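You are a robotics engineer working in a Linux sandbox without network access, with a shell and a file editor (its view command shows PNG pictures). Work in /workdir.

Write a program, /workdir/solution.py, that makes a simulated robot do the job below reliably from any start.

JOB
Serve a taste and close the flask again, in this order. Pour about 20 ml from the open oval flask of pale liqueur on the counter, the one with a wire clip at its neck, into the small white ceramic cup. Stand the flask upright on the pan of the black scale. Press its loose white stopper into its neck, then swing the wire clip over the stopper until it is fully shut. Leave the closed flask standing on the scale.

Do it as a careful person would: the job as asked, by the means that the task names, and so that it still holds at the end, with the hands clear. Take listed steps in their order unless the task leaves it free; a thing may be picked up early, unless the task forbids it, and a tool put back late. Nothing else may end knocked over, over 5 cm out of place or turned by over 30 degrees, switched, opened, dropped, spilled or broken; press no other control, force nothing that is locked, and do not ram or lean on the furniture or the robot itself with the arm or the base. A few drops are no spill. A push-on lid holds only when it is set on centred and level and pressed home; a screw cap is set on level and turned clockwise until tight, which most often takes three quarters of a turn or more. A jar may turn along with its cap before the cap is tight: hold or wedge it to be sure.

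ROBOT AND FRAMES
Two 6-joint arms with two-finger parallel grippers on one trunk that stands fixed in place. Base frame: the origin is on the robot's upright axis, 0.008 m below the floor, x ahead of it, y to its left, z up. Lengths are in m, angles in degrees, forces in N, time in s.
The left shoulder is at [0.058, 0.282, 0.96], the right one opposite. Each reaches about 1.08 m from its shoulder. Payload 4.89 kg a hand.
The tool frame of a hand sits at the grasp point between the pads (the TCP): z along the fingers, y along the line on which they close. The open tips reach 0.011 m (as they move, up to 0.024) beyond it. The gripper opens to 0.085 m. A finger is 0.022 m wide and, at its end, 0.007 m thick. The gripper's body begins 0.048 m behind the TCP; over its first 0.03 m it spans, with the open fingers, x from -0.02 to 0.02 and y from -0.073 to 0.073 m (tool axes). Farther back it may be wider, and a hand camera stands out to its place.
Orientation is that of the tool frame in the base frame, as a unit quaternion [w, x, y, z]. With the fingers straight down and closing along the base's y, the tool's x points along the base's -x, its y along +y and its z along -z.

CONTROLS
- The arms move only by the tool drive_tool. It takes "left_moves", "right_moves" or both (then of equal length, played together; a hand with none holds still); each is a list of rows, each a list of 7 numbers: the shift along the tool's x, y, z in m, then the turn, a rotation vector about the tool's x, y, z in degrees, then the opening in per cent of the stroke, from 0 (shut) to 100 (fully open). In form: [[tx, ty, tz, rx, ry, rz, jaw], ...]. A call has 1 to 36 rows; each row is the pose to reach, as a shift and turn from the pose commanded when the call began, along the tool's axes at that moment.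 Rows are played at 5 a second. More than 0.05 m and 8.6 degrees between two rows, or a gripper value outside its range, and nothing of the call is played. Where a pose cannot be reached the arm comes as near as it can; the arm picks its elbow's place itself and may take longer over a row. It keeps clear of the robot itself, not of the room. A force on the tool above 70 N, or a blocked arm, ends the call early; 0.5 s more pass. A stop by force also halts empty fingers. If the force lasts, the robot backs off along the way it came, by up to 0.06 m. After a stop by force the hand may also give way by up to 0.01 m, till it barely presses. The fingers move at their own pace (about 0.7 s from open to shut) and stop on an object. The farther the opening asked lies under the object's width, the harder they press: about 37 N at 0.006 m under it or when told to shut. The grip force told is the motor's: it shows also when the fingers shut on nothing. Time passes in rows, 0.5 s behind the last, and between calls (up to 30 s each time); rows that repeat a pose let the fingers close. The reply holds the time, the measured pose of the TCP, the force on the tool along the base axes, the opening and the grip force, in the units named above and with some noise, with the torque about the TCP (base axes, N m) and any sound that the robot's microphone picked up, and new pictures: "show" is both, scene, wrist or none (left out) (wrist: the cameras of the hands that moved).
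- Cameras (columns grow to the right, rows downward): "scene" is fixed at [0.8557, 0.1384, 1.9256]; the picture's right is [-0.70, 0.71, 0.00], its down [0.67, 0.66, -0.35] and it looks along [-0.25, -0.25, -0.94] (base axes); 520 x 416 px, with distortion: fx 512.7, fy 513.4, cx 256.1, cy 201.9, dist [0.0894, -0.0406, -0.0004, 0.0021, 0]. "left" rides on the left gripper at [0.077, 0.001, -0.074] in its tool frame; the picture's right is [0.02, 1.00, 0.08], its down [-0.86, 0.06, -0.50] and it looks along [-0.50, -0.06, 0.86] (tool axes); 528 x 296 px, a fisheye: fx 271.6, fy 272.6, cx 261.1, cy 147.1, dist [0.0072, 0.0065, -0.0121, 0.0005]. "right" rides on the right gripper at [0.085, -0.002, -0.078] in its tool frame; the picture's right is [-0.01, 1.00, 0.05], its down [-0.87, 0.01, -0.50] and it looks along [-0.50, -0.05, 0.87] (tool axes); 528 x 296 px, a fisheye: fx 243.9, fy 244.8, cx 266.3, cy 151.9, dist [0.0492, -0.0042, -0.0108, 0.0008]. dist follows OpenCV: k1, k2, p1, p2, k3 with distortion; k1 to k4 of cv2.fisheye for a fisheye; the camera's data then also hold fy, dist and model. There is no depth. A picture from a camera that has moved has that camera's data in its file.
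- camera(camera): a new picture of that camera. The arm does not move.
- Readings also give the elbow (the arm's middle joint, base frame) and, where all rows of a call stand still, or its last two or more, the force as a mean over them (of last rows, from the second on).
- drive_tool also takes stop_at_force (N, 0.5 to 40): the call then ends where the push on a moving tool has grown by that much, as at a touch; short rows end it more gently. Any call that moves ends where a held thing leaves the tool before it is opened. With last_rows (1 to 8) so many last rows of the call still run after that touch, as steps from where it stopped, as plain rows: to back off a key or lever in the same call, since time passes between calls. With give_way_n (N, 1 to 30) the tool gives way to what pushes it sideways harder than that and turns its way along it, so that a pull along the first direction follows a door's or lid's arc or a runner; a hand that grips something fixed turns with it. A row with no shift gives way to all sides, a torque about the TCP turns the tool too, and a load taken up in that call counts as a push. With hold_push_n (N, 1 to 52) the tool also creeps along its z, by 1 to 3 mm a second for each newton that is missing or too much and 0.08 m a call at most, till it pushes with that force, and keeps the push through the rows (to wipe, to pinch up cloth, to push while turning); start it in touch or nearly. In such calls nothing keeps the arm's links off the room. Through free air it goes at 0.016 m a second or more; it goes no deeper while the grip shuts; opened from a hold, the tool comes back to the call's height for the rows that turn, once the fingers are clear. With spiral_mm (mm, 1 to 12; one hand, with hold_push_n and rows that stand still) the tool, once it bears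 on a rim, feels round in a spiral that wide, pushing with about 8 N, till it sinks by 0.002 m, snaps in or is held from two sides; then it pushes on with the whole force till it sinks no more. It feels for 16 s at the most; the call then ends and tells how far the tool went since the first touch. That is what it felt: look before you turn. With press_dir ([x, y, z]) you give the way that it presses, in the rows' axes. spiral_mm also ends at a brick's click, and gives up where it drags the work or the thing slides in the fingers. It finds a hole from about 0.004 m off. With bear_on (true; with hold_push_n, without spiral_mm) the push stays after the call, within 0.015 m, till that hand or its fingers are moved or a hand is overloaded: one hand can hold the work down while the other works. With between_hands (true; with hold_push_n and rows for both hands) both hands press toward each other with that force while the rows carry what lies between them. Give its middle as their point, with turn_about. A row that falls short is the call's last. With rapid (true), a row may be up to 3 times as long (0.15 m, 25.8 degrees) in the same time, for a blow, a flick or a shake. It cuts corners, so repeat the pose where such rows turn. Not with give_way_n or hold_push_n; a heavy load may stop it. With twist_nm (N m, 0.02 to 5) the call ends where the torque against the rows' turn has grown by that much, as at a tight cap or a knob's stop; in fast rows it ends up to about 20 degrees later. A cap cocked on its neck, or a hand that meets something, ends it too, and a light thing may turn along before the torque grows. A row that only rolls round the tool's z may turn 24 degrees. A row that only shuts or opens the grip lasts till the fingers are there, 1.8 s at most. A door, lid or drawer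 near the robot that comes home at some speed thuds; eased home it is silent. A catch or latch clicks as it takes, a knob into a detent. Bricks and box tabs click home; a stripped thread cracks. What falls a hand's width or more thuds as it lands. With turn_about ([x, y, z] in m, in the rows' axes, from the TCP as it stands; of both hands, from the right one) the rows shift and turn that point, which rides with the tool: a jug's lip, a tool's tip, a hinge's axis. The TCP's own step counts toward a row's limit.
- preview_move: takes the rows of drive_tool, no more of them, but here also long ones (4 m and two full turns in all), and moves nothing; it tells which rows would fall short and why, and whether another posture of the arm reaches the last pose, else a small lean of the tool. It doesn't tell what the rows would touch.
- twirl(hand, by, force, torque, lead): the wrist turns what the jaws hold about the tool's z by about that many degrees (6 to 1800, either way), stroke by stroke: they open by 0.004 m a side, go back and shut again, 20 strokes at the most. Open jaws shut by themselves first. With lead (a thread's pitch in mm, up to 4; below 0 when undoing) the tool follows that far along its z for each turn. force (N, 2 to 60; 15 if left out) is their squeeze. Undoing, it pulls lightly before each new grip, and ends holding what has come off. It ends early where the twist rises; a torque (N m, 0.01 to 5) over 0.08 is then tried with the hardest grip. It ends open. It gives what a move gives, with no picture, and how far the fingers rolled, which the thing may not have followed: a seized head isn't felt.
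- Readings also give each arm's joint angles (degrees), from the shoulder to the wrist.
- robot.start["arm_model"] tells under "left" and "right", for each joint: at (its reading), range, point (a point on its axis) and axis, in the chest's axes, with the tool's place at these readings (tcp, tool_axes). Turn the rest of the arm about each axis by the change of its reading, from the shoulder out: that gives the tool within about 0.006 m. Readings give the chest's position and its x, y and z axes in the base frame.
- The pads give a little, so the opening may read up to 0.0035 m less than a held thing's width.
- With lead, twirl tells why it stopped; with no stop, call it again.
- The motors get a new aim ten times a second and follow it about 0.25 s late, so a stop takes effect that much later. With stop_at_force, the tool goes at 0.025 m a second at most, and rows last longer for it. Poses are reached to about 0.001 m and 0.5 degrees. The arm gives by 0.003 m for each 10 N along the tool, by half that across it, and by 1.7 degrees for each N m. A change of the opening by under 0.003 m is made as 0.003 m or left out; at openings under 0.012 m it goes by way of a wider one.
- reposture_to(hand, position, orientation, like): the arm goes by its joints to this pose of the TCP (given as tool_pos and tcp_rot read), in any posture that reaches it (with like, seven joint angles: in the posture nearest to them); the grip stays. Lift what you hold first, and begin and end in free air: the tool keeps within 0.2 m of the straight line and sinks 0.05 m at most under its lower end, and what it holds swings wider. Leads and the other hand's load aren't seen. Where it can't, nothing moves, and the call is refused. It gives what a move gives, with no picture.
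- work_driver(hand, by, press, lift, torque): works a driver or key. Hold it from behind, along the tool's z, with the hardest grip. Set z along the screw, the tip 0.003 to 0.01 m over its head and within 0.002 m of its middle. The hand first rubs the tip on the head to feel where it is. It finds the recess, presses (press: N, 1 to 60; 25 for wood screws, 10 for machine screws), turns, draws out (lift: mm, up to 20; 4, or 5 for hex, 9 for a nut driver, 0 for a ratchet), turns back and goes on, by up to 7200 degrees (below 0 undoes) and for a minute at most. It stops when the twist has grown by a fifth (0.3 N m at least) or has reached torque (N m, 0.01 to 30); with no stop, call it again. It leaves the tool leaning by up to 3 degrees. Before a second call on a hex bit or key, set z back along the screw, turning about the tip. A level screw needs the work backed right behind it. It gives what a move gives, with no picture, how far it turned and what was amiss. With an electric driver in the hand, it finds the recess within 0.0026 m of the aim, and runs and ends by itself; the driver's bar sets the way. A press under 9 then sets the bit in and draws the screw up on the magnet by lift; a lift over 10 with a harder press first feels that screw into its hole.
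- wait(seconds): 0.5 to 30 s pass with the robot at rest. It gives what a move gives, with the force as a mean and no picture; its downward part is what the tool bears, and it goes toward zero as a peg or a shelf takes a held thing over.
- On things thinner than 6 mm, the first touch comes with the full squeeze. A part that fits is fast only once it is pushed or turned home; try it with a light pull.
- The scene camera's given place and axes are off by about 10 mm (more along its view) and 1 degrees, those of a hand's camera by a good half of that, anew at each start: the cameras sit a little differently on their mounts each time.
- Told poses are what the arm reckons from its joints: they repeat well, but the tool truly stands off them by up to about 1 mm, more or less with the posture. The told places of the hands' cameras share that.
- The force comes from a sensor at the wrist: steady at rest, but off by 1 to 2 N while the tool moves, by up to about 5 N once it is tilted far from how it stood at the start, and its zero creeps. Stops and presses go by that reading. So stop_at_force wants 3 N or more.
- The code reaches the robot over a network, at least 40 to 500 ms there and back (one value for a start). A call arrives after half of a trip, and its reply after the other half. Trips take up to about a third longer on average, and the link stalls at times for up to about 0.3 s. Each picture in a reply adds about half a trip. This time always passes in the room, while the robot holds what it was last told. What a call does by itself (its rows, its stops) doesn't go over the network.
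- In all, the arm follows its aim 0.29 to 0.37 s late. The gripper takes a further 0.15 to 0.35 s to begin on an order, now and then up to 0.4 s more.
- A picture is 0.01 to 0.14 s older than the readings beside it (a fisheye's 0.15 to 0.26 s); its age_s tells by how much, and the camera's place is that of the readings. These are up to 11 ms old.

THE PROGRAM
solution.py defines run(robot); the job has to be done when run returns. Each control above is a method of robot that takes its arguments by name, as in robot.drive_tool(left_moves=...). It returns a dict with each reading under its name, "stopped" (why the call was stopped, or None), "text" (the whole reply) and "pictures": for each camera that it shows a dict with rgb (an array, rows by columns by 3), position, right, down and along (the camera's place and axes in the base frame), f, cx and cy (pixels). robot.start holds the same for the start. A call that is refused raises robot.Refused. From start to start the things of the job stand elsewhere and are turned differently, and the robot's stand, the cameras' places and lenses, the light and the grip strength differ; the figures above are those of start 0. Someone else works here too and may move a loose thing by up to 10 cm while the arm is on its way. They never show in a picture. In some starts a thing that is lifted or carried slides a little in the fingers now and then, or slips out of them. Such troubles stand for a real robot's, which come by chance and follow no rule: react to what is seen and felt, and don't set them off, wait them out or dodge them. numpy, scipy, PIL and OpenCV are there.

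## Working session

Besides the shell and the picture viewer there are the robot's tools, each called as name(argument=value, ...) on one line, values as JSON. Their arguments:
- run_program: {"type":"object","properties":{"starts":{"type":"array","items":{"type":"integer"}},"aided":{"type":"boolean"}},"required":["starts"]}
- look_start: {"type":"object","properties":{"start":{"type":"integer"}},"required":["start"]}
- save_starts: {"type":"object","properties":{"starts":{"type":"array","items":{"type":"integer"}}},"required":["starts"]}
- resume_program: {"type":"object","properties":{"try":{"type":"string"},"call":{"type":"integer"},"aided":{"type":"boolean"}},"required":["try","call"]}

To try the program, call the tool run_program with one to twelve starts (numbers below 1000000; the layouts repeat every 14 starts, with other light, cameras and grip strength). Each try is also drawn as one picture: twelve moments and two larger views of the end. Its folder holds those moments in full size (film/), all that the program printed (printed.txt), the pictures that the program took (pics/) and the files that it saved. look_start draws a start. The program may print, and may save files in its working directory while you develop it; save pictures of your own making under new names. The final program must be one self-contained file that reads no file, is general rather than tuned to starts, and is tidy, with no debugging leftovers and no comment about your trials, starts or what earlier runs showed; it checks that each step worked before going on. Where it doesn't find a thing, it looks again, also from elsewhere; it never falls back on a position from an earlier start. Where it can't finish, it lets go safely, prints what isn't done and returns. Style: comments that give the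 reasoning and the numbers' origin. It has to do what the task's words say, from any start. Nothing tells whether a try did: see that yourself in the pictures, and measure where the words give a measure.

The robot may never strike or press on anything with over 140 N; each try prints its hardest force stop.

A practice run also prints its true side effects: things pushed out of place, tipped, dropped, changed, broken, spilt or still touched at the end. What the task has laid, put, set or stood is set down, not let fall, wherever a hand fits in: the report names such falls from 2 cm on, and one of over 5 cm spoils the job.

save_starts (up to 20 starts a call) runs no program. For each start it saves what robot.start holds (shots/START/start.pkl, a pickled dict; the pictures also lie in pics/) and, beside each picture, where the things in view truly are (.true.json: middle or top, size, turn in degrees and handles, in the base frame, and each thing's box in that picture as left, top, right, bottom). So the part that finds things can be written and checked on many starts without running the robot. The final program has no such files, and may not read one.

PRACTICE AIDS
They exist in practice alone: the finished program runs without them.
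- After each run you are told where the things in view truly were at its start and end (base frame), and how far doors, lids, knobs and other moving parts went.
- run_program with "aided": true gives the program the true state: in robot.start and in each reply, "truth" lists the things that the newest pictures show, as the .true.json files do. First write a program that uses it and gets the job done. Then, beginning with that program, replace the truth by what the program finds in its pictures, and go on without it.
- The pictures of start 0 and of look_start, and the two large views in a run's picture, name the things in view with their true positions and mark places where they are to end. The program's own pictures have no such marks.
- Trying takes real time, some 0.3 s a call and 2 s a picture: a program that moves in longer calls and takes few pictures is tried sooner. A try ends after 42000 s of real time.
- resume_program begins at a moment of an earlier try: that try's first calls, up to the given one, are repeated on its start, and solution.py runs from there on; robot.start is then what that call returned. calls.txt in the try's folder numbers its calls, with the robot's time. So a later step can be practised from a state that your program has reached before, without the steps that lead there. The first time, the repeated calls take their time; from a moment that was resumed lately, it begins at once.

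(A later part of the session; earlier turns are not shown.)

```bash
cd /workdir && cat src/30_view.py src/40_things.py
```

```text
# ------------------------------------------------------------------------------------ pictures

# The part of the counter that either arm can reach, and a kitchen counter's usual height.
AREA_X, AREA_Y, USUAL_HEIGHT = (0.42, 1.14), (-0.7, 0.7), 0.85


def level_grid(height, step, xs=AREA_X, ys=AREA_Y):
    """Points of a level plane, rows along x and columns along y."""
    x, y = np.meshgrid(np.arange(*xs, step), np.arange(*ys, step), indexing="ij")
    return np.stack([x, y, np.full_like(x, height)], axis=-1).astype(np.float32)


def sample(image, pixels):
    """The image's values at any array of pixels, 0 outside."""
    flat = np.asarray(pixels, np.float32).reshape(-1, 2)
    rows = np.resize(flat, (len(flat) // 1024 + 1, 1024, 2))     # remap wants a 2-D table
    values = cv2.remap(image, rows, None, cv2.INTER_LINEAR).reshape(-1, *image.shape[2:])
    return values[:len(flat)].reshape(np.shape(pixels)[:-1] + image.shape[2:])


class Camera:
    """What is learnt of a camera: the error of its told pose, and how it shows the wood."""

    def __init__(self, doubt):
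        self.doubt = np.repeat(doubt, 3)         # how far its told place and axes may be off
        self.error = np.eye(4)
        self.wood_blue = self.wood_green = self.wood_shade = 0.0


class View:
    """A picture with its lens and its camera's pose (axes: right, down, along)."""

    def __init__(self, camera, picture, robot_spheres):
        self.camera = camera
        self.told = make_pose(picture["position"])
        self.told[:3, :3] = np.column_stack([picture[k] for k in ("right", "down", "along")])
        self.focal = np.array([picture["f"], picture.get("fy", picture["f"])])
        self.middle = np.array([picture["cx"], picture["cy"]])
        self.lens = np.append(picture.get("dist", []), np.zeros(5))[:5]
        self.fisheye = picture.get("model") == "fisheye"
        self.rgb = np.asarray(picture["rgb"], np.float32)
        # As logarithms, so that exposure and colour cast only add a constant. The 8 calms noise.
        self.shade = np.log(self.rgb.mean(axis=2) + 8)
        self.green, self.blue = (np.log((self.rgb[..., k] + 8) / (self.rgb[..., 0] + 8))
                                 for k in (1, 2))
        rays = self.own_rays(np.indices(self.shade.shape)[::-1].transpose(1, 2, 0))
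        self.clear = np.ones(self.shade.shape, np.float32)       # 0 where the robot is in the way
        for *centre, radius in placed(np.linalg.inv(self.pose), robot_spheres):
            distance = np.linalg.norm(centre)
            if distance > radius + 0.02:
                self.clear[rays @ centre > math.sqrt(distance ** 2 - (radius + 0.002) ** 2)] = 0

    @property
    def pose(self):
        return self.told @ self.camera.error

    @property
    def place(self):
        return self.pose[:3, 3]

    @property
    def pale(self):
        """0 on wood, about 0.5 on the liqueur, 1 on white and black, more on blue."""
        return (self.blue - self.camera.wood_blue) / 0.5

    @property
    def light(self):
        """0 on wood, above 0 on white, below -0.7 on black."""
        return self.shade - self.camera.wood_shade

    def radius_at(self, angle):
        """How far from the middle, in focal lengths, a ray at this angle to the axis shows."""
        if self.fisheye:
            return angle * np.polyval([*self.lens[3::-1], 1], np.minimum(angle, 1.4) ** 2)
        tangent = np.tan(np.minimum(angle, 1.4))
        return tangent * np.polyval([*self.lens[[4, 1, 0]], 1], np.minimum(tangent, 0.9) ** 2)

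    def skew(self, flat):
        """OpenCV's tangential distortion, which a fisheye lacks."""
        p = np.zeros(2) if self.fisheye else self.lens[[3, 2]]
        return 2 * flat * (flat @ p)[..., None] + p * (flat ** 2).sum(axis=-1, keepdims=True)

    def pixels(self, points):
        own = apply(np.linalg.inv(self.pose), points)
        off = np.hypot(own[..., 0], own[..., 1]) + 1e-9
        flat = own[..., :2] * (self.radius_at(np.arctan2(off, own[..., 2])) / off)[..., None]
        return (flat if self.fisheye else flat + self.skew(flat)) * self.focal + self.middle

    def own_rays(self, pixels):
        """Unit rays through pixels, along the camera's own axes."""
        flat = (pixels - self.middle) / self.focal
        flat = flat - self.skew(flat)
        table = np.linspace(0, 1.4, 400)
        angle = np.interp(np.linalg.norm(flat, axis=-1), self.radius_at(table), table)[..., None]
        return np.concatenate([unit(flat) * np.sin(angle), np.cos(angle)], axis=-1)

    def at(self, image, points):
        return sample(image, self.pixels(points))


def counter_marks(view, height):
    """Grain, seams and print on the counter, found in the picture as redrawn from straight
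    above, where they look alike from all cameras."""
    step = 0.0015
    pixels = view.pixels(level_grid(height, step))
    grain = sample(view.shade - cv2.GaussianBlur(view.shade, (0, 0), 8), pixels)
    clear = cv2.erode((sample(view.clear, pixels) > 0.99).astype(np.uint8), np.ones((11, 11)))
    marks, looks = cv2.SIFT_create(2500, enable_precise_upscale=True).detectAndCompute(
        (128 + 127 * np.tanh(6 * grain)).astype(np.uint8), clear)
    places = np.array([(AREA_X[0] + step * mark.pt[1], AREA_Y[0] + step * mark.pt[0], height)
                       for mark in marks]).reshape(-1, 3)
    # Cloth, scale and other blue or black things stand some mm above the counter.
    bare = view.at(cv2.dilate(view.pale, np.ones((7, 7))), places) < 1.15
    return SimpleNamespace(places=places, looks=looks, bare=bare,
                           rays=view.own_rays(view.pixels(places)))


def shared_marks(views, height, within):
    """For each mark seen in two views: their numbers, its two rays, and whether it lies bare."""
    marks = [counter_marks(view, height) for view in views]
    shared = []
    for (i, one), (j, two) in itertools.combinations(enumerate(marks), 2):
        if min(len(one.places), len(two.places)) < 2:
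            continue
        near = (cdist(one.places, two.places) < 0.08).astype(np.uint8)
        for found in cv2.BFMatcher().knnMatch(one.looks, two.looks, k=2, mask=near):
            if len(found) == 2 and found[0].distance < 0.75 * found[1].distance:
                a, b = found[0].queryIdx, found[0].trainIdx
                if math.dist(one.places[a], two.places[b]) < within:
                    shared.append(((i, j), (one.rays[a], two.rays[b]), one.bare[a] & two.bare[b]))
    if len(shared) < 100:
        raise Trouble("the counter is not seen well enough to measure from")
    return [np.array(column) for column in zip(*shared)]


def calibrate(views, cameras):
    """Learn the cameras' errors and colours from these views; return the counter's height.

    A told camera pose is up to 15 mm off, too much for a stopper. The arm's poses are good to
    1 mm, so the right corrections are those with which the rays to each mark meet, and those
    to bare marks meet in one level plane."""
    spots = level_grid(USUAL_HEIGHT, 0.02, (0.55, 1.0), (-0.5, 0.5))     # mostly bare wood
    for camera in cameras:
        colours = np.vstack([view.at(np.dstack([view.blue, view.green, view.shade]),
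                                     spots[view.at(view.clear, spots) == 1])
                             for view in views if view.camera is camera])
        camera.wood_blue, camera.wood_green, camera.wood_shade = np.median(colours, axis=0)

    def misses(unknowns, numbers, rays, bare, noise):
        for camera, error in zip(cameras, unknowns[1:].reshape(-1, 6)):
            camera.error = make_pose(*(error * camera.doubt).reshape(2, 3))
        poses = np.array([view.pose for view in views])[numbers]
        eyes, ways = poses[..., :3, 3], np.einsum("nkij,nkj->nki", poses[..., :3, :3], rays)
        ranges = (USUAL_HEIGHT + unknowns[0] / 100 - eyes[..., 2]) / ways[..., 2]
        hits = eyes + ranges[..., None] * ways
        miss = (hits[:, 0] - hits[:, 1]) / np.linalg.norm(ranges, axis=1, keepdims=True) / noise
        # Across the plane of both rays a miss counts at any height, the other way only if bare.
        across = unit(np.cross(eyes[:, 0] - eyes[:, 1], ways.sum(axis=1)))
        other = np.cross(across, unit(ways.sum(axis=1)))
        both = np.append((miss * across).sum(axis=1), (miss * other).sum(axis=1)[bare])
        return np.append(both / np.sqrt(1 + both ** 2), unknowns[1:])    # wrong pairs count 1

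    unknowns = np.zeros(1 + 6 * len(cameras))    # the height in cm, then errors as shares of doubt
    for within, noises in ((0.06, (0.03, 0.01, 0.003)), (0.012, (0.003, 0.0015))):   # in radians
        shared = shared_marks(views, USUAL_HEIGHT + unknowns[0] / 100, within)
        for noise in noises:
            unknowns = least_squares(misses, unknowns, args=(*shared, noise), max_nfev=12).x
    misses(unknowns, *shared, 1.0)
    return USUAL_HEIGHT + unknowns[0] / 100


# -------------------------------------------------------------------------------------- things

def ring(z, half_x, half_y=None):
    """A closed level ellipse round the upright axis."""
    t = np.linspace(0, 2 * np.pi, 33)
    return np.column_stack([half_x * np.cos(t), (half_y or half_x) * np.sin(t), 0 * t + z])


def slab(z, half_x, half_y, corner):
    """A level rectangle with round corners."""
    points = ring(z, corner)
    return points + np.where(points >= 0, 1, -1) * (half_x - corner, half_y - corner, 0)


class Shape:
    """Convex bodies, whose outlines are edges in any picture, thin lines that show besides, and
    spheres that cover it all. The origin is the middle of its foot."""

    def __init__(self, name, bodies, lines, spheres):
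        parts = [np.vstack(body) for body in bodies] + lines
        self.name, self.points, self.spheres = name, np.vstack(parts), np.array(spheres)
        numbers = np.split(np.arange(len(self.points)), np.cumsum([len(p) for p in parts[:-1]], dtype=int))
        self.bodies, self.lines = numbers[:len(bodies)], numbers[len(bodies):]

    def strokes(self, points, view):
        """Spots 2 or 3 px apart on outlines and lines, each between two of the placed points.

        Gives their two numbers, the share of the way between them, and whether it's a line."""
        rays = points - view.place
        axes = np.linalg.svd(rays.mean(axis=0)[None])[2]
        flat = (rays @ axes[1:].T / (rays @ axes[0])[:, None]).astype(np.float32)
        hulls = [body[cv2.convexHull(flat[body], returnPoints=False)[:, 0]] for body in self.bodies]
        outlines = [(np.append(hull, hull[0]), False) for hull in hulls]
        spots = []
        for line, thin in outlines + [(line, True) for line in self.lines]:
            steps = np.linalg.norm(np.diff(view.pixels(points[line]), axis=0), axis=1)
            way = np.append(0, np.cumsum(steps))
            at = np.interp(np.arange(0, way[-1], 2 if thin else 3), way, np.arange(len(line)))
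            first = np.minimum(at.astype(int), len(line) - 2)
            spots.append((line[first], line[first + 1], at - first, np.full(len(at), thin)))
        return [np.concatenate(column) for column in zip(*spots)]


# Sizes as measured in close-ups; each thing's own size is fitted as a factor on them.
# The flask's x is its wide axis and the clip's hinge; the open clip stands out along -y.
FLASK_HEIGHT, LIP_RADIUS, FLASK_THICKNESS = 0.182, 0.0112, 0.0335
HINGE_HEIGHT, CLIP_REACH, CLIP_WIDTH, CLIP_OPEN = 0.156, 0.0405, 0.0334, 85
FLASK_BODY = [(0.008, 0.02, 0.012), (0.025, 0.0285, 0.0155), (0.045, 0.033, 0.016),   # z, half
              (0.065, 0.034, 0.016), (0.085, 0.0325, 0.0155), (0.105, 0.028, 0.0155),  # width, half
              (0.13, 0.014, 0.013)]                                                   # thickness
CUP_HEIGHT, CUP_RADIUS, CUP_WALL = 0.058, 0.025, 0.003
CUP_INSIDE = [(0.0043, 0.016), (0.012, 0.018), (0.03, 0.0205), (0.059, 0.0222)]       # z, radius
STOPPER_HEIGHT, STOPPER_RADIUS, PLUG_LENGTH = 0.017, 0.012, 0.006
CLOSED_HEIGHT = FLASK_HEIGHT + STOPPER_HEIGHT - PLUG_LENGTH
SCALE_HEIGHT, SCALE_HALVES, PAN_SHIFT = 0.018, (0.109, 0.083), 0.0165


def clip_wire(angle):
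    """The clip's four corners at this angle from upright (shut)."""
    bar = make_pose(rotation=angle * X)[:3, 2] * CLIP_REACH
    side = X * (CLIP_WIDTH / 2 - 0.0013)         # the wire is 2.6 mm thick
    return UP * HINGE_HEIGHT + np.array([side, side + bar, bar - side, -side])


def flask_shape(plugged, clip_angle=CLIP_OPEN):
    wire = clip_wire(clip_angle)
    bodies, lines = [[ring(*row) for row in FLASK_BODY]], [wire]
    spheres = [(side * (wide - thick), 0, z, thick + 0.002)
               for z, wide, thick in FLASK_BODY for side in (-1, 0, 1)]
    spheres += [(0, 0, z, LIP_RADIUS + 0.002) for z in (0.145, 0.16, 0.173)]
    spheres += [(*point, 0.008) for point in (*wire, *(wire[1:] + wire[:-1]) / 2)]
    if plugged:
        bodies.append([ring(z, STOPPER_RADIUS) for z in (FLASK_HEIGHT + 0.001, CLOSED_HEIGHT)])
        spheres.append((0, 0, FLASK_HEIGHT + 0.004, STOPPER_RADIUS + 0.002))
    else:
        lines.append(ring(FLASK_HEIGHT - 0.001, LIP_RADIUS - 0.0015))
    return Shape("flask", bodies, lines, spheres)


FLASK = flask_shape(plugged=False)
CUP = Shape("cup", [[ring(z, radius + CUP_WALL) for z, radius in CUP_INSIDE]],
            [ring(CUP_HEIGHT, CUP_RADIUS - CUP_WALL / 2)],
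            [(0, 0, 0.025, CUP_RADIUS)] + [(*point, 0.006) for point in ring(0.053, 0.02)[::2]])
STOPPER = Shape("stopper", [[ring(z, STOPPER_RADIUS) for z in (0.01, STOPPER_HEIGHT + 0.0005)]],
                [], [(0, 0, 0.009, STOPPER_RADIUS + 0.002)])
SCALE = Shape("scale", [[slab(z, *SCALE_HALVES, 0.019) for z in (0.012, 0.016)]], [],
              [(x, y, 0, SCALE_HEIGHT + 0.004) for x in np.linspace(-0.095, 0.095, 10)
               for y in np.linspace(-0.07, 0.07, 8)])


class Thing:
    """A shape at a pose. `support` (0 to 1) tells how clearly the pictures show it there."""

    def __init__(self, shape, pose, size=1.0, support=0.0):
        self.shape, self.pose, self.size, self.support = shape, pose, size, support

    def spot(self, points):
        """Points of its shape in the base frame."""
        return apply(self.pose, np.asarray(points) * self.size)

    def spheres(self):
        return placed(self.pose, self.shape.spheres * self.size)

    def at(self, pose):
        return Thing(self.shape, pose, self.size)

    def changed(self, change):
        """Shifted and turned along its own axes (three numbers each), and grown by a share."""
        middle = make_pose(UP * self.shape.points[:, 2].mean())
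        pose = self.pose @ middle @ make_pose(change[:3], change[3:6]) @ np.linalg.inv(middle)
        return Thing(self.shape, pose, self.size * (1 + change[6]))


PRIOR = 0.04
ACROSS = np.arange(-30, 30.1, 0.5)               # pixels across an expected edge or line


def evidence(thing, view, changes):
    """How much each place across the thing's edges and lines looks like one (0 to 1), and by
    how many pixels each of the changes moves these."""
    points = thing.spot(thing.shape.points)
    a, b, share, thin = thing.shape.strokes(points, view)

    def pixels(moved, ahead=0.0):
        return view.pixels(moved[a] + (moved[b] - moved[a]) * (share[:, None] + ahead))

    middles = pixels(points)
    normals = unit(pixels(points, 0.01) - middles) @ [[0, 1], [-1, 0]]
    moves = [((pixels(thing.changed(change / 20).spot(thing.shape.points)) - middles)
              * normals).sum(axis=1) * 20 for change in changes]
    across = middles[:, None] + ACROSS[:, None] * normals[:, None]
    values = sample(np.dstack([view.shade, 1.5 * view.blue]), across)
    values = ndimage.gaussian_filter1d(values, 1.0, axis=1)
    step = np.roll(values, 2, axis=1) - np.roll(values, -2, axis=1)
    before, after = (values - np.roll(values, by, axis=1) for by in (5, -5))
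    contrast = np.where(thin[:, None], np.maximum((before * after).sum(axis=2), 0),
                        (step ** 2).sum(axis=2))
    clear = ndimage.minimum_filter1d(sample(view.clear, across), 11, axis=1, mode="constant") > 0.99
    seen = clear[:, len(ACROSS) // 2]
    # Wood grain has a contrast of about 0.04, the liqueur against wood one of 0.2.
    return (clear * contrast / (contrast + 0.18 ** 2))[seen], np.transpose(moves)[seen]


def fit(thing, views, spans, rounds=(1, 0.4, 0.2)):
    """The thing, changed by up to about `spans` so that it lies best on the pictures' edges."""
    chance = np.random.default_rng(0)
    changes = np.diag(spans)[np.nonzero(spans)]
    so_far = np.zeros(len(changes))
    for reach in rounds:
        tables, moves = zip(*(evidence(thing, view, changes) for view in views))
        # A far view has few spots, but may be the only one to tell the distance from a near one.
        weights = np.concatenate([np.full(len(each), (len(each) + 20) ** -0.5) for each in tables])
        if len(weights) < 8:
            return thing.at(thing.pose)
        table, moves = np.vstack(tables).astype(np.float32), np.vstack(moves)
        table -= ndimage.uniform_filter1d(table, 33, axis=1)     # so that a busy ground counts 0
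        # Try many changes at once, and go on trying round the best ones.
        tries = chance.uniform(-reach, reach, (1200, len(changes)))
        for _ in range(7):
            columns = 2 * (tries @ moves.T - ACROSS[0])
            rows = np.broadcast_to(np.arange(len(table)), columns.shape)
            scores = sample(table, np.stack([columns, rows], axis=-1)) @ weights / weights.sum()
            # A change has its price, so that what the pictures can't tell stays as it was.
            order = np.argsort(PRIOR * ((so_far + tries) ** 2).sum(axis=1) - scores)
            best = tries[order[:20]]
            spread = chance.normal(0, 0.25, (200, len(best))) @ (best - best.mean(axis=0))
            tries = np.vstack([best, best[:5].repeat(40, axis=0) + spread])
        so_far += best[:5].mean(axis=0)
        thing = thing.changed(best[:5].mean(axis=0) @ changes)
        thing.support = float(scores[order[0]])
    return thing


def agreed(views, image_of, points, share):
    """What the views show at these places, as the value that this share of them stays under.

    It is 0 where fewer than three views see a place."""
    values = np.sort([np.where(view.at(view.clear, points) > 0.99, view.at(image_of(view), points),
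                               np.nan) for view in views], axis=0)
    count = np.isfinite(values).sum(axis=0)
    chosen = np.take_along_axis(values, (share * count).astype(int)[None], axis=0)[0]
    return np.where(count >= 3, chosen, 0).astype(np.float32)


# What gives a thing away in the level plane at some height, where all views agree on it: a disc
# that stands out from a ring round it. The flask is pale at its shoulder, the cup dark within a
# white rim, the stopper white and the scale black. Then the turns to try and the least support.
Sign = namedtuple("Sign", "shape height disc ring image_of share yaws least")
SIGNS = {
    "flask": Sign(FLASK, 0.115, 0.014, (0.028, 0.04), lambda v: v.pale.clip(0, 0.7), 0.15,
                  range(0, 360, 30), 0.13),
    "cup": Sign(CUP, CUP_HEIGHT, 0.018, (0.021, 0.026), lambda v: -v.light.clip(-0.5, 0.3), 0.5,
                [0], 0.22),
    "stopper": Sign(STOPPER, STOPPER_HEIGHT, 0.01, (0.016, 0.025),
                    lambda v: v.pale.clip(0, 1) + v.light.clip(-1, 0.4), 0.4, [0], 0.3),
    "scale": Sign(SCALE, SCALE_HEIGHT, 0.08, (0.13, 0.16), lambda v: -v.light.clip(-1, -0.4), 0.5,
                  range(0, 180, 12), 0.25)}


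def search(shape, views, counter):
    """The thing of this shape, wherever it stands at that height, or None."""
    sign, step = SIGNS[shape.name], 0.0025
    grid = level_grid(counter + sign.height, step)
    reach = math.ceil(sign.ring[1] / step)
    radius = np.hypot(*np.mgrid[-reach:reach + 1, -reach:reach + 1]) * step
    disc, band = radius < sign.disc, (radius > sign.ring[0]) & (radius < sign.ring[1])
    score = cv2.filter2D(agreed(views, sign.image_of, grid, sign.share), -1,
                         disc / disc.sum() - band / band.sum())
    peaks = np.flatnonzero((score == ndimage.maximum_filter(score, reach)) & (score > score.max() / 2))
    slack, swing = 0.006 + sign.disc / 5, 0.6 * max(np.diff(sign.yaws), default=0)
    found = [fit(Thing(shape, make_pose((*grid.reshape(-1, 3)[peak, :2], counter), UP * yaw)), views,
                 (slack, slack, 0, 0, 0, swing, 0), rounds=(1,))
             for peak in sorted(peaks, key=lambda k: -score.flat[k])[:5] for yaw in sign.yaws]
    found = [fit(thing, views, (slack, slack, 0, 0, 0, swing, 0.04))
             for thing in sorted(found, key=lambda thing: -thing.support)[:3]]
    found = [thing for thing in found if thing.support > sign.least and abs(thing.size - 1) < 0.12]
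    return max(found, key=lambda thing: thing.support, default=None)


def other_things(views, counter, known):
    """Spheres where something else stands on the counter.

    No view sees wood through such a place. That also holds just above a flat cloth or card, so
    two views have to see it against something other than those."""
    def no_wood(points):                         # white, yellow and black are 0.15 to 0.3 greener
        return agreed(views, lambda view: view.green - view.camera.wood_green, points, 0.15) > 0.08

    step = 0.01
    solid = flat = ndimage.binary_dilation(no_wood(level_grid(counter, step)), np.ones((3, 3)))
    tops = np.zeros(flat.shape)
    for height in np.arange(0.02, 0.25, 0.02):
        grid, unexplained = level_grid(counter + height, step), 0
        solid = ndimage.binary_dilation(solid) & no_wood(grid)
        for view in views:
            behind = grid + (grid - view.place) * height / (view.place[2] - counter - height)
            on_flat = sample(np.float32(flat), (behind - grid[0, 0])[..., 1::-1] / step)
            unexplained += (1 - on_flat) * view.at(view.clear, grid)
        tops[solid & (unexplained >= 2)] = height
    tops *= ndimage.binary_opening(tops > 0.03, np.ones((2, 2)))         # specks are chance
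    # Nearer to the robot than all known things lies the floor, whose colour misleads.
    known = np.vstack([thing.spheres() for thing in known])[:, :2]
    columns = [(place, top) for place, top in zip(level_grid(counter, step).reshape(-1, 3), tops.flat)
               if top and place[0] > min(known[:, 0]) and cdist([place[:2]], known).min() > 0.03]
    # Thin tips such as a bottle's neck may not show, hence 3 cm more. One sphere in 2 cm is enough.
    places = [place + UP * height for place, top in columns
              for height in np.arange(top + 0.03, 0.02, -0.02)]
    places = np.unique(np.round(np.reshape(places, (-1, 3)) / 0.02), axis=0) * 0.02
    return np.insert(places, 3, 0.015, axis=1)


def pan_of(scale, views):
    """The pose of the pan's middle. The pan lies towards the end that has no display."""
    ends = [np.mean(agreed(views, lambda v: v.light, scale.spot(
        ring(SCALE_HEIGHT, 0.008, 0.02) + X * end * 0.085), 0.5)) for end in (-1, 1)]
    return scale.pose @ make_pose(scale.size * np.array(
        [PAN_SHIFT if ends[0] > ends[1] else -PAN_SHIFT, 0, SCALE_HEIGHT]))


def wall_in_sight(cup, levels, eye, spheres):
    """Rings of points on the cup's inner wall, and which of them the rim and the spheres leave
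    in sight from the eye."""
    points = cup.spot([ring(z, np.interp(z, *zip(*CUP_INSIDE))) for z in levels])
    rim, ways = cup.spot(UP * CUP_HEIGHT), unit(eye - points)
    crossing = points + ways * ((rim - points)[..., 2:] / ways[..., 2:])
    in_sight = np.linalg.norm(crossing - rim, axis=-1) < (CUP_RADIUS - 2 * CUP_WALL) * cup.size
    off = np.linalg.norm(np.cross(spheres[:, :3] - eye, ways[..., None, :]), axis=-1)
    return points, in_sight & (off > spheres[:, 3]).all(axis=-1)


def millilitres(cup, view, spheres):
    """How much the cup holds, from where the pool meets the far wall, or None if that's hidden.

    The pool is darker than the wall, and shows from 3 ml on. A millimetre of level is 1.2 ml."""
    step, band = 0.00025, 8                      # the wall is compared 2 mm over and under a level
    levels = np.arange(CUP_INSIDE[0][0], CUP_HEIGHT - 0.006, step)
    points, in_sight = wall_in_sight(cup, levels, view.place, spheres)
    in_sight &= view.at(view.clear, points) > 0.99
    colour = view.at(view.rgb[..., 0] + view.rgb[..., 2], points)
    hidden = ~(in_sight[2 * band:] & in_sight[:-2 * band])
    enough = (~hidden).sum(axis=1) >= 4
    if enough.mean() < 0.4:
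        return None
    over, under = np.ma.array(colour[2 * band:], mask=hidden), colour[:-2 * band]
    # Medians round the wall, since the stream and its splashes hide parts of it.
    fall = np.ma.median(over - under, axis=1).filled(0) * enough
    edge = np.argmax(ndimage.gaussian_filter1d(fall, 3))
    radii = np.interp(levels[:edge + band], *zip(*CUP_INSIDE))
    volume = float((np.pi * radii ** 2).sum() * step * cup.size ** 3 * 1e6)
    return volume if volume > 3 and fall[edge] > 0.25 * np.ma.median(over[edge]) else 0.0
```

```bash
cd /workdir && cat src/50_room.py src/60_plan.py
```

```text
# ------------------------------------------------------------------------ looking and travelling

# Poses (x, y, z, yaw, pitch) of the right hand for the first look round; the left mirrors them.
# They stay 0.1 m above the flask, and turn the hand widely, which the calibration needs.
SURVEY = [(0.58, -0.22, 1.17, 200, 108), (0.8, -0.27, 1.17, 250, 110), (0.64, 0.0, 1.17, 165, 100),
          (0.76, -0.1, 1.15, 90, 50), (0.62, -0.22, 1.15, 50, 35)]
ASIDE = (0.42, -0.38, 1.22, 180, 90)
AMPLE = 0.03                                     # a margin beyond which more is no better
Lookout = namedtuple("Lookout", "pose flipped eye margin")


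class Room:
    """What is known of the counter and the things on it, and how a hand gets about there."""

    def __init__(self, robot):
        self.robot, readings = robot, dict(robot.start)
        self.left, self.right = self.arms = [Arm(robot, s, readings) for s in ("left", "right")]
        self.cameras = {"left": Camera((0.006, 0.6)), "right": Camera((0.006, 0.6)),
                        "scene": Camera((0.011, 1.0))}
        self.mounts = {}                         # each hand's camera in its tool frame
        self.counter = USUAL_HEIGHT
        self.things = {}                         # by name; what a hand carries is not among them
        self.missing = set()                     # names of those that have to be found anew
        self.pan_on_scale = np.eye(4)
        self.clutter = NOTHING
        self.ground = []                         # places that are known to be on the counter

    def other(self, arm):
        return self.right if arm is self.left else self.left

    @property
    def pan(self):
        return self.things["scale"].pose @ self.pan_on_scale

    def look(self, arm=None):
        """A new picture from this hand's camera, or from the scene camera."""
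        name = arm.side if arm else "scene"
        picture = self.robot.camera(camera=name)["pictures"][name]
        bare = np.vstack([each.spheres(load=NOTHING) for each in self.arms])
        return View(self.cameras[name], picture, bare)

    def looks(self, *arms):
        """Pictures from these hands' cameras and the scene's."""
        return [self.look(arm) for arm in (*arms, None)]

    def obstacles(self, *without):
        return np.vstack([thing.spheres() for name, thing in self.things.items()
                          if name not in without] + [NOTHING])

    def margins(self, arm, poses, flipped, obstacles, gap=None, load=None):
        """The room that each tool pose leaves, up to the first that is out of reach.

        5 degrees at a joint count as 1 cm."""
        for pose in poses:
            joints = arm.solve(pose, flipped)
            if arm.leeway(joints) <= 0:
                yield -1.0
                return
            spheres = arm.spheres(joints, gap, load)
            own = spheres[:len(spheres) - len(arm.load if load is None else load)]
            barred = np.abs(arm.barred - joints).max(axis=1).min(initial=90) < 15
            # What is known only roughly bars a place of work, but not a way.
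            yield min(AMPLE, 0.002 * arm.leeway(joints), gap_between(spheres, obstacles),
                      (own[:, 2] - own[:, 3]).min() - self.counter,
                      max(0.001, 0.005 + gap_between(spheres, self.clutter) - barred))

    def margin(self, *how):
        return min(self.margins(*how))

    def ways(self, arm, ends, flipped, obstacles, load):
        """Free ways between two tool poses, each as a merit and its rows: direct, over the top,
        and by way of home. A load goes calmly; the flask, with its many spheres, stays upright."""
        pace = CALM if len(load) else BRISK
        links = [straight] if len(load) > 1 else [straight, arm.swing]
        routes = [ends]
        for via, height in itertools.product(([], [arm.home]), (0.12, 0.18, 0.24, 0.31)):
            first, last = (shifted(end, UP * max(0, self.counter + height - end[2, 3]))
                           for end in ends)
            routes.append([ends[0], first, *via, last, ends[1]])
        for route, link in itertools.product(routes, links):
            rows = [pose for a, b in zip(route, route[1:]) for pose in link(a, b, pace)]
            margins = np.array(list(self.margins(arm, rows, flipped, obstacles, None, load)))
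            # It may begin a little too near something. A row with half the room counts four times.
            if margins.min() > np.clip(margins[0] - 0.001, -0.015, 0):
                yield -((AMPLE / margins.clip(0.001)) ** 2).sum(), rows

    def travel(self, arm, goal, flipped=None):
        """Move a hand through free air; its wrist changes posture only at home."""
        if flipped not in (None, arm.flipped):
            self.travel(arm, arm.home)
            arm.reposture(arm.home, flipped)
        if np.all(np.less(apart(arm.pose, goal), (0.003, 2))):
            return
        obstacles = np.vstack([self.obstacles(), self.other(arm).spheres()])
        rows = best_of(self.ways(arm, [arm.pose, goal], arm.flipped, obstacles, arm.load))
        if rows is None:
            raise Trouble(f"the {arm.side} hand finds no free way")
        arm.follow(rows + [goal])
        if apart(arm.pose, goal)[0] > 0.006:
            arm.barred = np.vstack([arm.barred, arm.solve(goal, arm.flipped)])
            raise Trouble(f"the {arm.side} hand fell short of its aim")

    def withdraw(self, arm):
        """Take a hand home from wherever a trouble left it, first backing it out along its
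        fingers and then rising, since things near it may not be where they were."""
        for step in (-0.08 * arm.pose[:3, 2], 0.1 * UP, 0.1 * UP):
            goal = shifted(arm.pose, step)
            others = np.vstack([self.obstacles(), self.other(arm).spheres()])
            if arm.pose[2, 3] < self.counter + 0.27 and self.margin(arm, [goal], arm.flipped, others) > 0:
                arm.move(goal)
        self.travel(arm, arm.home)

    def lookouts(self, arm, target, distance, elevations, obstacles, postures):
        """Free poses from which this hand's camera looks straight at the target."""
        for flipped, elevation, yaw, roll in itertools.product(
                postures, elevations, range(0, 360, 20), range(0, 360, 45)):
            eye = backed(tool_pose(target, yaw, elevation), distance)
            pose = eye @ make_pose(rotation=UP * roll) @ np.linalg.inv(self.mounts[arm.side])
            margin = self.margin(arm, [pose], flipped, obstacles)
            if margin > 0.012 and pose[0, 3] > AREA_X[0]:
                yield Lookout(pose, flipped, eye[:3, 3], margin)

    def look_round(self, arm, target, count):
        """Pictures of the target from sides that differ as much as this hand can manage."""
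        obstacles = np.vstack([self.obstacles(), self.other(arm).spheres()])
        # High enough for the flask to pass under the hand, wherever it may have been put.
        choice = [lookout for distance in (0.34, 0.44) for lookout in self.lookouts(
            arm, target, distance, (45, 65), obstacles, [arm.flipped])
            if lookout.pose[2, 3] > self.counter + 0.26 and lookout.margin > 0.02]
        views = [self.look()]
        while choice and len(views) <= count:
            eyes = [unit(view.place - target) for view in views]
            merits = [cdist([unit(each.eye - target)], eyes).min() - 2 * math.dist(each.eye, target)
                      - apart(arm.pose, each.pose)[1] / 400 for each in choice]
            with suppress(Trouble):              # any other lookout will do as well
                self.travel(arm, choice.pop(int(np.argmax(merits))).pose)
                views.append(self.look(arm))
        self.travel(arm, arm.home)
        return views

    def survey(self):
        """Look at the counter from ten hand poses and the scene camera, and find everything."""
        def visit(arm, x, y, z, yaw, pitch):
            arm.move(tool_pose((x, y * arm.sign, z), yaw * arm.sign, pitch), BRISK)

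        for arm in self.arms:
            visit(arm, *ASIDE)
        views = [self.look()]
        for arm in self.arms:
            for numbers in SURVEY:
                visit(arm, *numbers)
                views.append(self.look(arm))
            self.mounts[arm.side] = np.linalg.inv(arm.pose) @ views[-1].told
            arm.move(arm.home, BRISK)
        self.counter = calibrate(views, list(self.cameras.values()))
        self.mounts = {side: told @ self.cameras[side].error for side, told in self.mounts.items()}
        self.missing = {name for name in SIGNS if not self.find(name, views)}
        self.find_missing(self.arms)
        self.clutter = other_things(views, self.counter, self.things.values())
        self.ground = [thing.pose[:3, 3] for thing in self.things.values()]

    def find(self, name, views):
        """Search these pictures for a thing, on the counter and on the pan, and note it."""
        shape = self.things[name].shape if name in self.things else SIGNS[name].shape
        heights = (0,) if shape is SCALE else (0, SCALE_HEIGHT)
        found = [search(shape, views, self.counter + height) for height in heights]
        thing = best_of((thing.support, thing) for thing in found if thing)
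        if thing:
            self.things[name] = thing
            if shape is SCALE:
                self.pan_on_scale = np.linalg.inv(thing.pose) @ pan_of(thing, views)
        return bool(thing)

    def find_missing(self, arms):
        """Look for each missing thing from several sides, with one hand after the other."""
        for name in sorted(self.missing):
            near = self.things[name].pose[:2, 3] if name in self.things else (np.mean(AREA_X), 0)
            views = []
            for height, arm in itertools.product((0.05, 0.12), arms):
                views += self.look_round(arm, np.array([*near, self.counter + height]), 4)
                if self.find(name, views):
                    self.missing.remove(name)
                    break
            else:
                raise Trouble(f"the {name} is not to be found")

    def miss(self, name):
        self.missing.add(name)
        raise Trouble(f"the {name} is not where it was")

    def confirm(self, name, views):
        """See in these pictures that nobody has moved a thing, and note its place more closely."""
        known, turns = self.things[name], len(SIGNS[name].yaws) > 1
        seen = fit(known, views, (0.008, 0.008, 0, 0, 0, 6 * turns, 0))
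        if seen.support < SIGNS[name].least or apart(known.pose, seen.pose)[0] > 0.008:
            self.miss(name)
        self.things[name] = seen


# ------------------------------------------------------------------------------------ planning

# The flask is gripped across its thin side where it is widest. Steeper than 20 degrees, the
# hand's camera would meet the neck.
GRIP_HEIGHT, GRIP_PITCHES, GRIP_OPENING = 0.078, (18, 10, 2), 0.07
LIFT = 0.05
NECK_GRIP = (-0.004, 0, 0.189)                   # steep fingers then end just above the open clip
FIRST_TILT, LAST_TILT = 56, 112                  # even a brimful flask pours nothing at the first
STEEP = 60                                       # what the right hand's pitch can be all over the pan
STOPPER_OPENING = 0.044
BODY_HOLD, LIP_HOLD = 0.1, 0.17                  # heights at which the left hand holds the flask
HOLD_OPENING = 0.06
FORK_GAP = 0.0265                                # clears the stopper, but not the clip's wires

Grip = namedtuple("Grip", "arm flipped flask width")         # the flask's pose is in the tool frame
Pour = namedtuple("Pour", "yaw lean")            # which way the flask tips, and how the hand slopes


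def holding(grip, flask_pose):
    """The tool pose that brings the gripped flask to this pose."""
    return flask_pose @ np.linalg.inv(grip.flask.pose)


def approach(tool, share):
    """A pose on the slanting way to a grip. From its far end (1) the camera sees all the flask."""
    return shifted(backed(tool, 0.11 * share), UP * 0.045 * share)


def lifted(grip, flask_pose):
    return shifted(holding(grip, flask_pose), UP * LIFT)


def flask_grips(room, flask, by_neck=False):
    """All ways to grip the flask. By its neck it can't pour, but can be reached from any side."""
    width = flask.size * (2 * LIP_RADIUS if by_neck else FLASK_THICKNESS)
    if by_neck:
        steep = tool_pose(np.multiply(NECK_GRIP, flask.size), 0, STEEP)
        holds = [make_pose(rotation=UP * way) @ steep for way in range(0, 360, 90)]
    else:
        holds = [tool_pose(UP * GRIP_HEIGHT * flask.size, way, pitch)
                 for way in (0, 180) for pitch in GRIP_PITCHES]
    return [Grip(arm, flipped, flask.at(np.linalg.inv(hold)), width)
            for arm, hold, flipped in itertools.product(room.arms, holds, (True, False))]


def grip_margin(room, grip, flask_pose):
    """The room for taking or leaving the flask at this pose; 0 where it is too little."""
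    arm, obstacles = grip.arm, room.obstacles("flask")
    way = [approach(holding(grip, flask_pose), share) for share in np.linspace(0, 1, 5)]
    margin = room.margin(arm, way, grip.flipped, obstacles, GRIP_OPENING, NOTHING)
    if margin > 0.005:
        margin = min(margin, room.margin(arm, [lifted(grip, flask_pose)], grip.flipped, obstacles,
                                         grip.width, grip.flask.spheres()))
    return margin if margin > 0.005 else 0.0


def can_carry(room, grip, start, goal):
    """Both poses may be in reach, and yet a joint's limit lie between them."""
    return any(room.ways(grip.arm, [start, goal], grip.flipped, room.obstacles("flask"),
                         grip.flask.spheres()))


def pour_pose(room, grip, pour, tilt):
    """The tool pose with the flask's lip over the cup, as low as flask and hand allow.

    The flask tips away from its clip, which so stays on top, and by `lean` away from the hand,
    which so stays clear of the counter."""
    cup, flask = room.things["cup"], grip.flask
    way = heading(90 - math.copysign(pour.lean, flask.pose[2, 0]))
    pose = make_pose(rotation=UP * (pour.yaw - yaw_of(way))) @ make_pose(
        rotation=np.cross(UP, way) * tilt)
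    lip = apply(pose, (UP * FLASK_HEIGHT + way * LIP_RADIUS) * flask.size)
    rim = cup.spot(UP * CUP_HEIGHT)
    # Single drops fly on along the neck: the lower and the nearer the lip, the more the cup catches.
    tool = holding(grip, shifted(pose, rim - heading(pour.yaw) * 0.012 - lip))
    spheres = placed(tool, np.vstack([flask.spheres(), hand_spheres(FLASK_THICKNESS)]))
    beside = np.linalg.norm(spheres[:, :2] - rim[:2], axis=1) - spheres[:, 3] - CUP_RADIUS
    floor = np.interp(beside, (-0.004, 0.02), (rim[2] + 0.001, room.counter + 0.012))
    spare = 0.001 * max(0, 76 - tilt)            # higher while it is far from pouring
    return shifted(tool, UP * ((floor + spheres[:, 3] - spheres[:, 2]).max() + spare))


def pour_start(room, grip, pour):
    """The tool pose with the flask upright, from which it is tipped about the grip."""
    pose = pour_pose(room, grip, pour, 0)
    pose[:3, 3] = pour_pose(room, grip, pour, FIRST_TILT)[:3, 3] + UP * LIFT
    return pose


def plan_pour(room, grip, start):
    """The roomiest way to pour at which the other hand sees the level, with its lookout.

    Like the other plans for a grip that sets out from `start`, it comes after its merit, which
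    is 0 where there is none."""
    ways = []
    for lean, yaw in itertools.product((25, 12), range(0, 360, 10)):
        pour = Pour(yaw, lean)
        if grip.arm.leeway(grip.arm.solve(pour_pose(room, grip, pour, 90), grip.flipped)) <= 0:
            continue
        poses = [pour_pose(room, grip, pour, tilt) for tilt in np.linspace(FIRST_TILT, 104, 4)]
        poses += straight(poses[0], pour_start(room, grip, pour), (0.1, 30))
        margins = list(room.margins(grip.arm, poses, grip.flipped, room.obstacles("flask", "cup"),
                                    grip.width, grip.flask.spheres()))
        if min(margins) > 0.003:
            ways.append((min(margins) + np.mean(margins) / 2 + lean / 1e4, pour, poses))
    best = (0.0, None)
    for merit, pour, poses in sorted(ways, key=lambda way: -way[0]):
        if merit > best[0] and can_carry(room, grip, start, pour_start(room, grip, pour)):
            sight, lookout = plan_watch(room, grip, pour, poses)
            if merit * sight > best[0]:
                best = (merit * sight, (pour, lookout))
    return best


def plan_watch(room, grip, pour, poses):
    """The other hand's best lookout on the cup's far wall, and how good it is (0 to 1)."""
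    cup, watcher = room.things["cup"], room.other(grip.arm)
    pourer = [grip.arm.spheres(grip.arm.solve(pose, grip.flipped), FLASK_THICKNESS,
                               grip.flask.spheres()) for pose in poses]
    obstacles = np.vstack([room.obstacles("flask"), *pourer])
    target = cup.spot(UP * CUP_HEIGHT) - heading(pour.yaw) * 0.03        # the neck is to show too
    best = (0.0, 0.0, None)
    # From under 60 degrees the rim hides the level; from over 75 the wall shrinks to nothing.
    for distance in (0.19, 0.24, 0.32, 0.42):
        for lookout in room.lookouts(watcher, target, distance, (52, 60, 68), obstacles, (False, True)):
            steep = math.degrees(math.asin(unit(lookout.eye - cup.spot(UP * 0.024))[2]))
            if not 60 < steep < 72:
                continue
            _, in_sight = wall_in_sight(cup, (0.012, 0.024), lookout.eye, np.vstack(pourer[1:4]))
            sight = min(1, in_sight.sum(axis=1).min() / 9) * min(1, lookout.margin / 0.02)
            merit = (sight + in_sight.mean() / 2 - distance - 0.05 * (lookout.flipped != watcher.flipped)
                     - apart(watcher.home, lookout.pose)[1] / 2000)
            if sight > 0.5 and merit > best[0]:
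                best = (merit, sight, lookout)
        if best[1] == 1:
            break
    return best[1:]


class Closing:
    """The hands' poses for closing the standing flask.

    The left hand comes level along the clip's hinge; the right one comes steeply across it."""

    def __init__(self, room, flask):
        self.flask = flask
        wide = flask.pose[:3, 0]
        self.hinge = yaw_of(wide * np.sign(wide @ (flask.pose[:3, 3] - room.left.shoulder)))
        self.yaw = self.hinge + 90
        self.shutting = heading(yaw_of(wide) + 90)           # the way the clip's bar ends its swing
        self.pushed = self.shutting @ heading(self.yaw) > 0  # or is it pulled from the far side?

    def hold(self, height):
        # With the finger tips, 12 mm short of the TCP: that leaves more room for the right hand.
        return backed(tool_pose(self.flask.spot(UP * height), self.hinge, 0), 0.012)

    def overlook(self):
        """Short of the mouth, where the camera sees it, the clip and the fingers from above."""
        place = self.flask.spot(UP * FLASK_HEIGHT) + UP * 0.068 - heading(self.yaw) * 0.04
        return tool_pose(place, self.yaw, STEEP)

    def seat(self, stopper_in_hand):
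        """The tool pose with the stopper's plug just at the mouth."""
        mouth = make_pose(self.flask.spot(UP * FLASK_HEIGHT), UP * self.yaw)
        return mouth @ np.linalg.inv(stopper_in_hand)

    def pinch(self, angle):
        """The pads on the clip's corners. They grip the last 9 mm of its side wires."""
        wire = clip_wire(angle)
        middle = wire.mean(axis=0) + (wire[1] - wire[0]) * (0.5 - 0.0045 / CLIP_REACH)
        return backed(tool_pose(self.flask.spot(middle), self.yaw, STEEP), 0.014)

    def fork(self, beyond):
        """The fingers behind the clip's corners, this far past the neck's axis."""
        pose = tool_pose(self.flask.spot(UP * CLOSED_HEIGHT) + self.shutting * beyond, self.yaw, 65)
        # They push with the front edge of their tips, or pull with their backs 4 mm above those.
        return pose @ make_pose((-0.011, 0, -0.022) if self.pushed else (0.011, 0, -0.02))

    def margin(self, room):
        """The least room that the two arms have for all this."""
        obstacles = room.obstacles("flask", "stopper")
        holds = [backed(self.hold(height), back)
                 for height in (BODY_HOLD, LIP_HOLD) for back in (0, 0.04, 0.08)]
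        works = [self.pinch(CLIP_OPEN), self.fork(-0.02), self.fork(0.03),
                 shifted(self.fork(0), UP * 0.04)]
        return min(room.margin(room.left, holds, True, obstacles, 0.06, NOTHING),
                   room.margin(room.right, works, False, obstacles, 0.04, NOTHING))


def plan_stand(room, grip, start):
    """A pose on the pan that this grip reaches and where the flask can be closed.

    It is as near the pan's middle as the left arm's reach allows; 4 cm off, the foot is still
    1 cm inside the pan's edge."""
    middle = room.pan[:3, 3]
    outward = yaw_of(middle - room.left.shoulder)
    poses = []
    for off, turn, way in itertools.product(np.arange(5) * 0.01, range(-20, 41, 5), (0, 180)):
        pose = make_pose(middle - heading(outward) * off, UP * (outward + turn + way))
        margin = min(grip_margin(room, grip, pose), 0.014)
        if margin:
            margin = min(margin, Closing(room, grip.flask.at(pose)).margin(room))
        if margin > 0.002:
            poses.append((margin * (1 - 9 * off - abs(turn) / 400), pose))
    for merit, pose in sorted(poses, key=lambda pair: -pair[0]):
        if can_carry(room, grip, start, lifted(grip, pose)):
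            return merit, pose
    return 0.0, None


def plan_rest(purpose, room, grip, start):
    """A pose on the counter where this grip can leave the flask for one that suits the purpose.

    It lies between or behind places where things were found, so it surely is on the counter."""
    places = {tuple(np.round((a + (b - a) * share + X * behind) / 0.02) * 0.02)
              for a, b in itertools.combinations(room.ground, 2)
              for share in (0, 0.33, 0.67, 1) for behind in (0.01, 0.08)}
    poses = []
    for (x, y, _), yaw in itertools.product(places, range(0, 360, 20)):
        pose = make_pose((x, y, room.counter), UP * yaw)
        beside = gap_between(grip.flask.at(pose).spheres(), room.obstacles("flask"))
        margin = beside > 0.03 and min(beside / 2, grip_margin(room, grip, pose))
        if margin:
            poses.append((margin * (1 - abs(y)), pose))
    choices = []
    for then in flask_grips(room, grip.flask):
        merits = [margin * grip_margin(room, then, pose) for margin, pose in poses]
        if any(merits):
            pose = poses[np.argmax(merits)][1]
            reaches_pan = plan_stand(room, then, lifted(then, pose))[0] > 0
            choices.append((max(merits) * (1 + 99 * reaches_pan), pose, then))
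    for merit, pose, then in sorted(choices, key=lambda choice: -choice[0]):
        if (can_carry(room, grip, start, lifted(grip, pose))
                and purpose(room, then, lifted(then, pose))[0]):
            return merit, pose
    return 0.0, None


def choose_grip(room, purpose):
    """The best grip on the standing flask: one that suits the purpose and then reaches the pan,
    else one that just suits it, else one that can move the flask to a handier place."""
    flask, rest = room.things["flask"], functools.partial(plan_rest, purpose)
    wishes = [(False, {purpose, plan_stand}), (False, {purpose}), (False, {rest})]
    if flask.shape is FLASK:                     # a plugged one would hang by its stopper
        wishes.append((True, {rest}))
    for by_neck, planners in wishes:
        rated = []
        for grip in flask_grips(room, flask, by_neck):
            merit = grip_margin(room, grip, flask.pose)
            for planner in planners:
                merit = merit and merit * planner(room, grip, lifted(grip, flask.pose))[0]
            if merit:
                rated.append((merit, grip))
        if rated:
            return best_of(rated)
    raise Trouble("the flask can't be gripped as needed")


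def stopper_grasp(pitch):
    """The tool pose in the stopper's frame: the pads' lowest corners end 2 mm above its plug."""
    corner = make_pose((-FINGER_WIDTH / 2, 0, TIP))
    return tool_pose((-0.001, 0, PLUG_LENGTH + 0.002), 0, pitch) @ np.linalg.inv(corner)


def plan_stopper(room, place, grasps):
    """The right hand's roomiest way to a stopper at this place: a heading and one of the grasps."""
    arm, choices = room.right, []
    later = arm.solve(Closing(room, room.things["flask"]).overlook(), False)
    for (number, grasp), yaw in itertools.product(enumerate(grasps), range(0, 360, 10)):
        pose = make_pose(place, UP * yaw) @ grasp
        margins = list(room.margins(arm, [backed(pose, back) for back in (0, 0.02, 0.04, 0.07)],
                                    False, room.obstacles("stopper"), STOPPER_OPENING, NOTHING))
        if min(margins) > -0.002:                # better the first grasp, and little roll later on
            roll = 0 if later is None else abs(arm.solve(pose, False) - later)[5]
            choices.append((min(margins) + np.mean(margins) - number / 50 - roll / 8e3, (yaw, grasp)))
    if not choices:
        raise Trouble("the right hand has no room at the stopper")
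    return best_of(choices)
```

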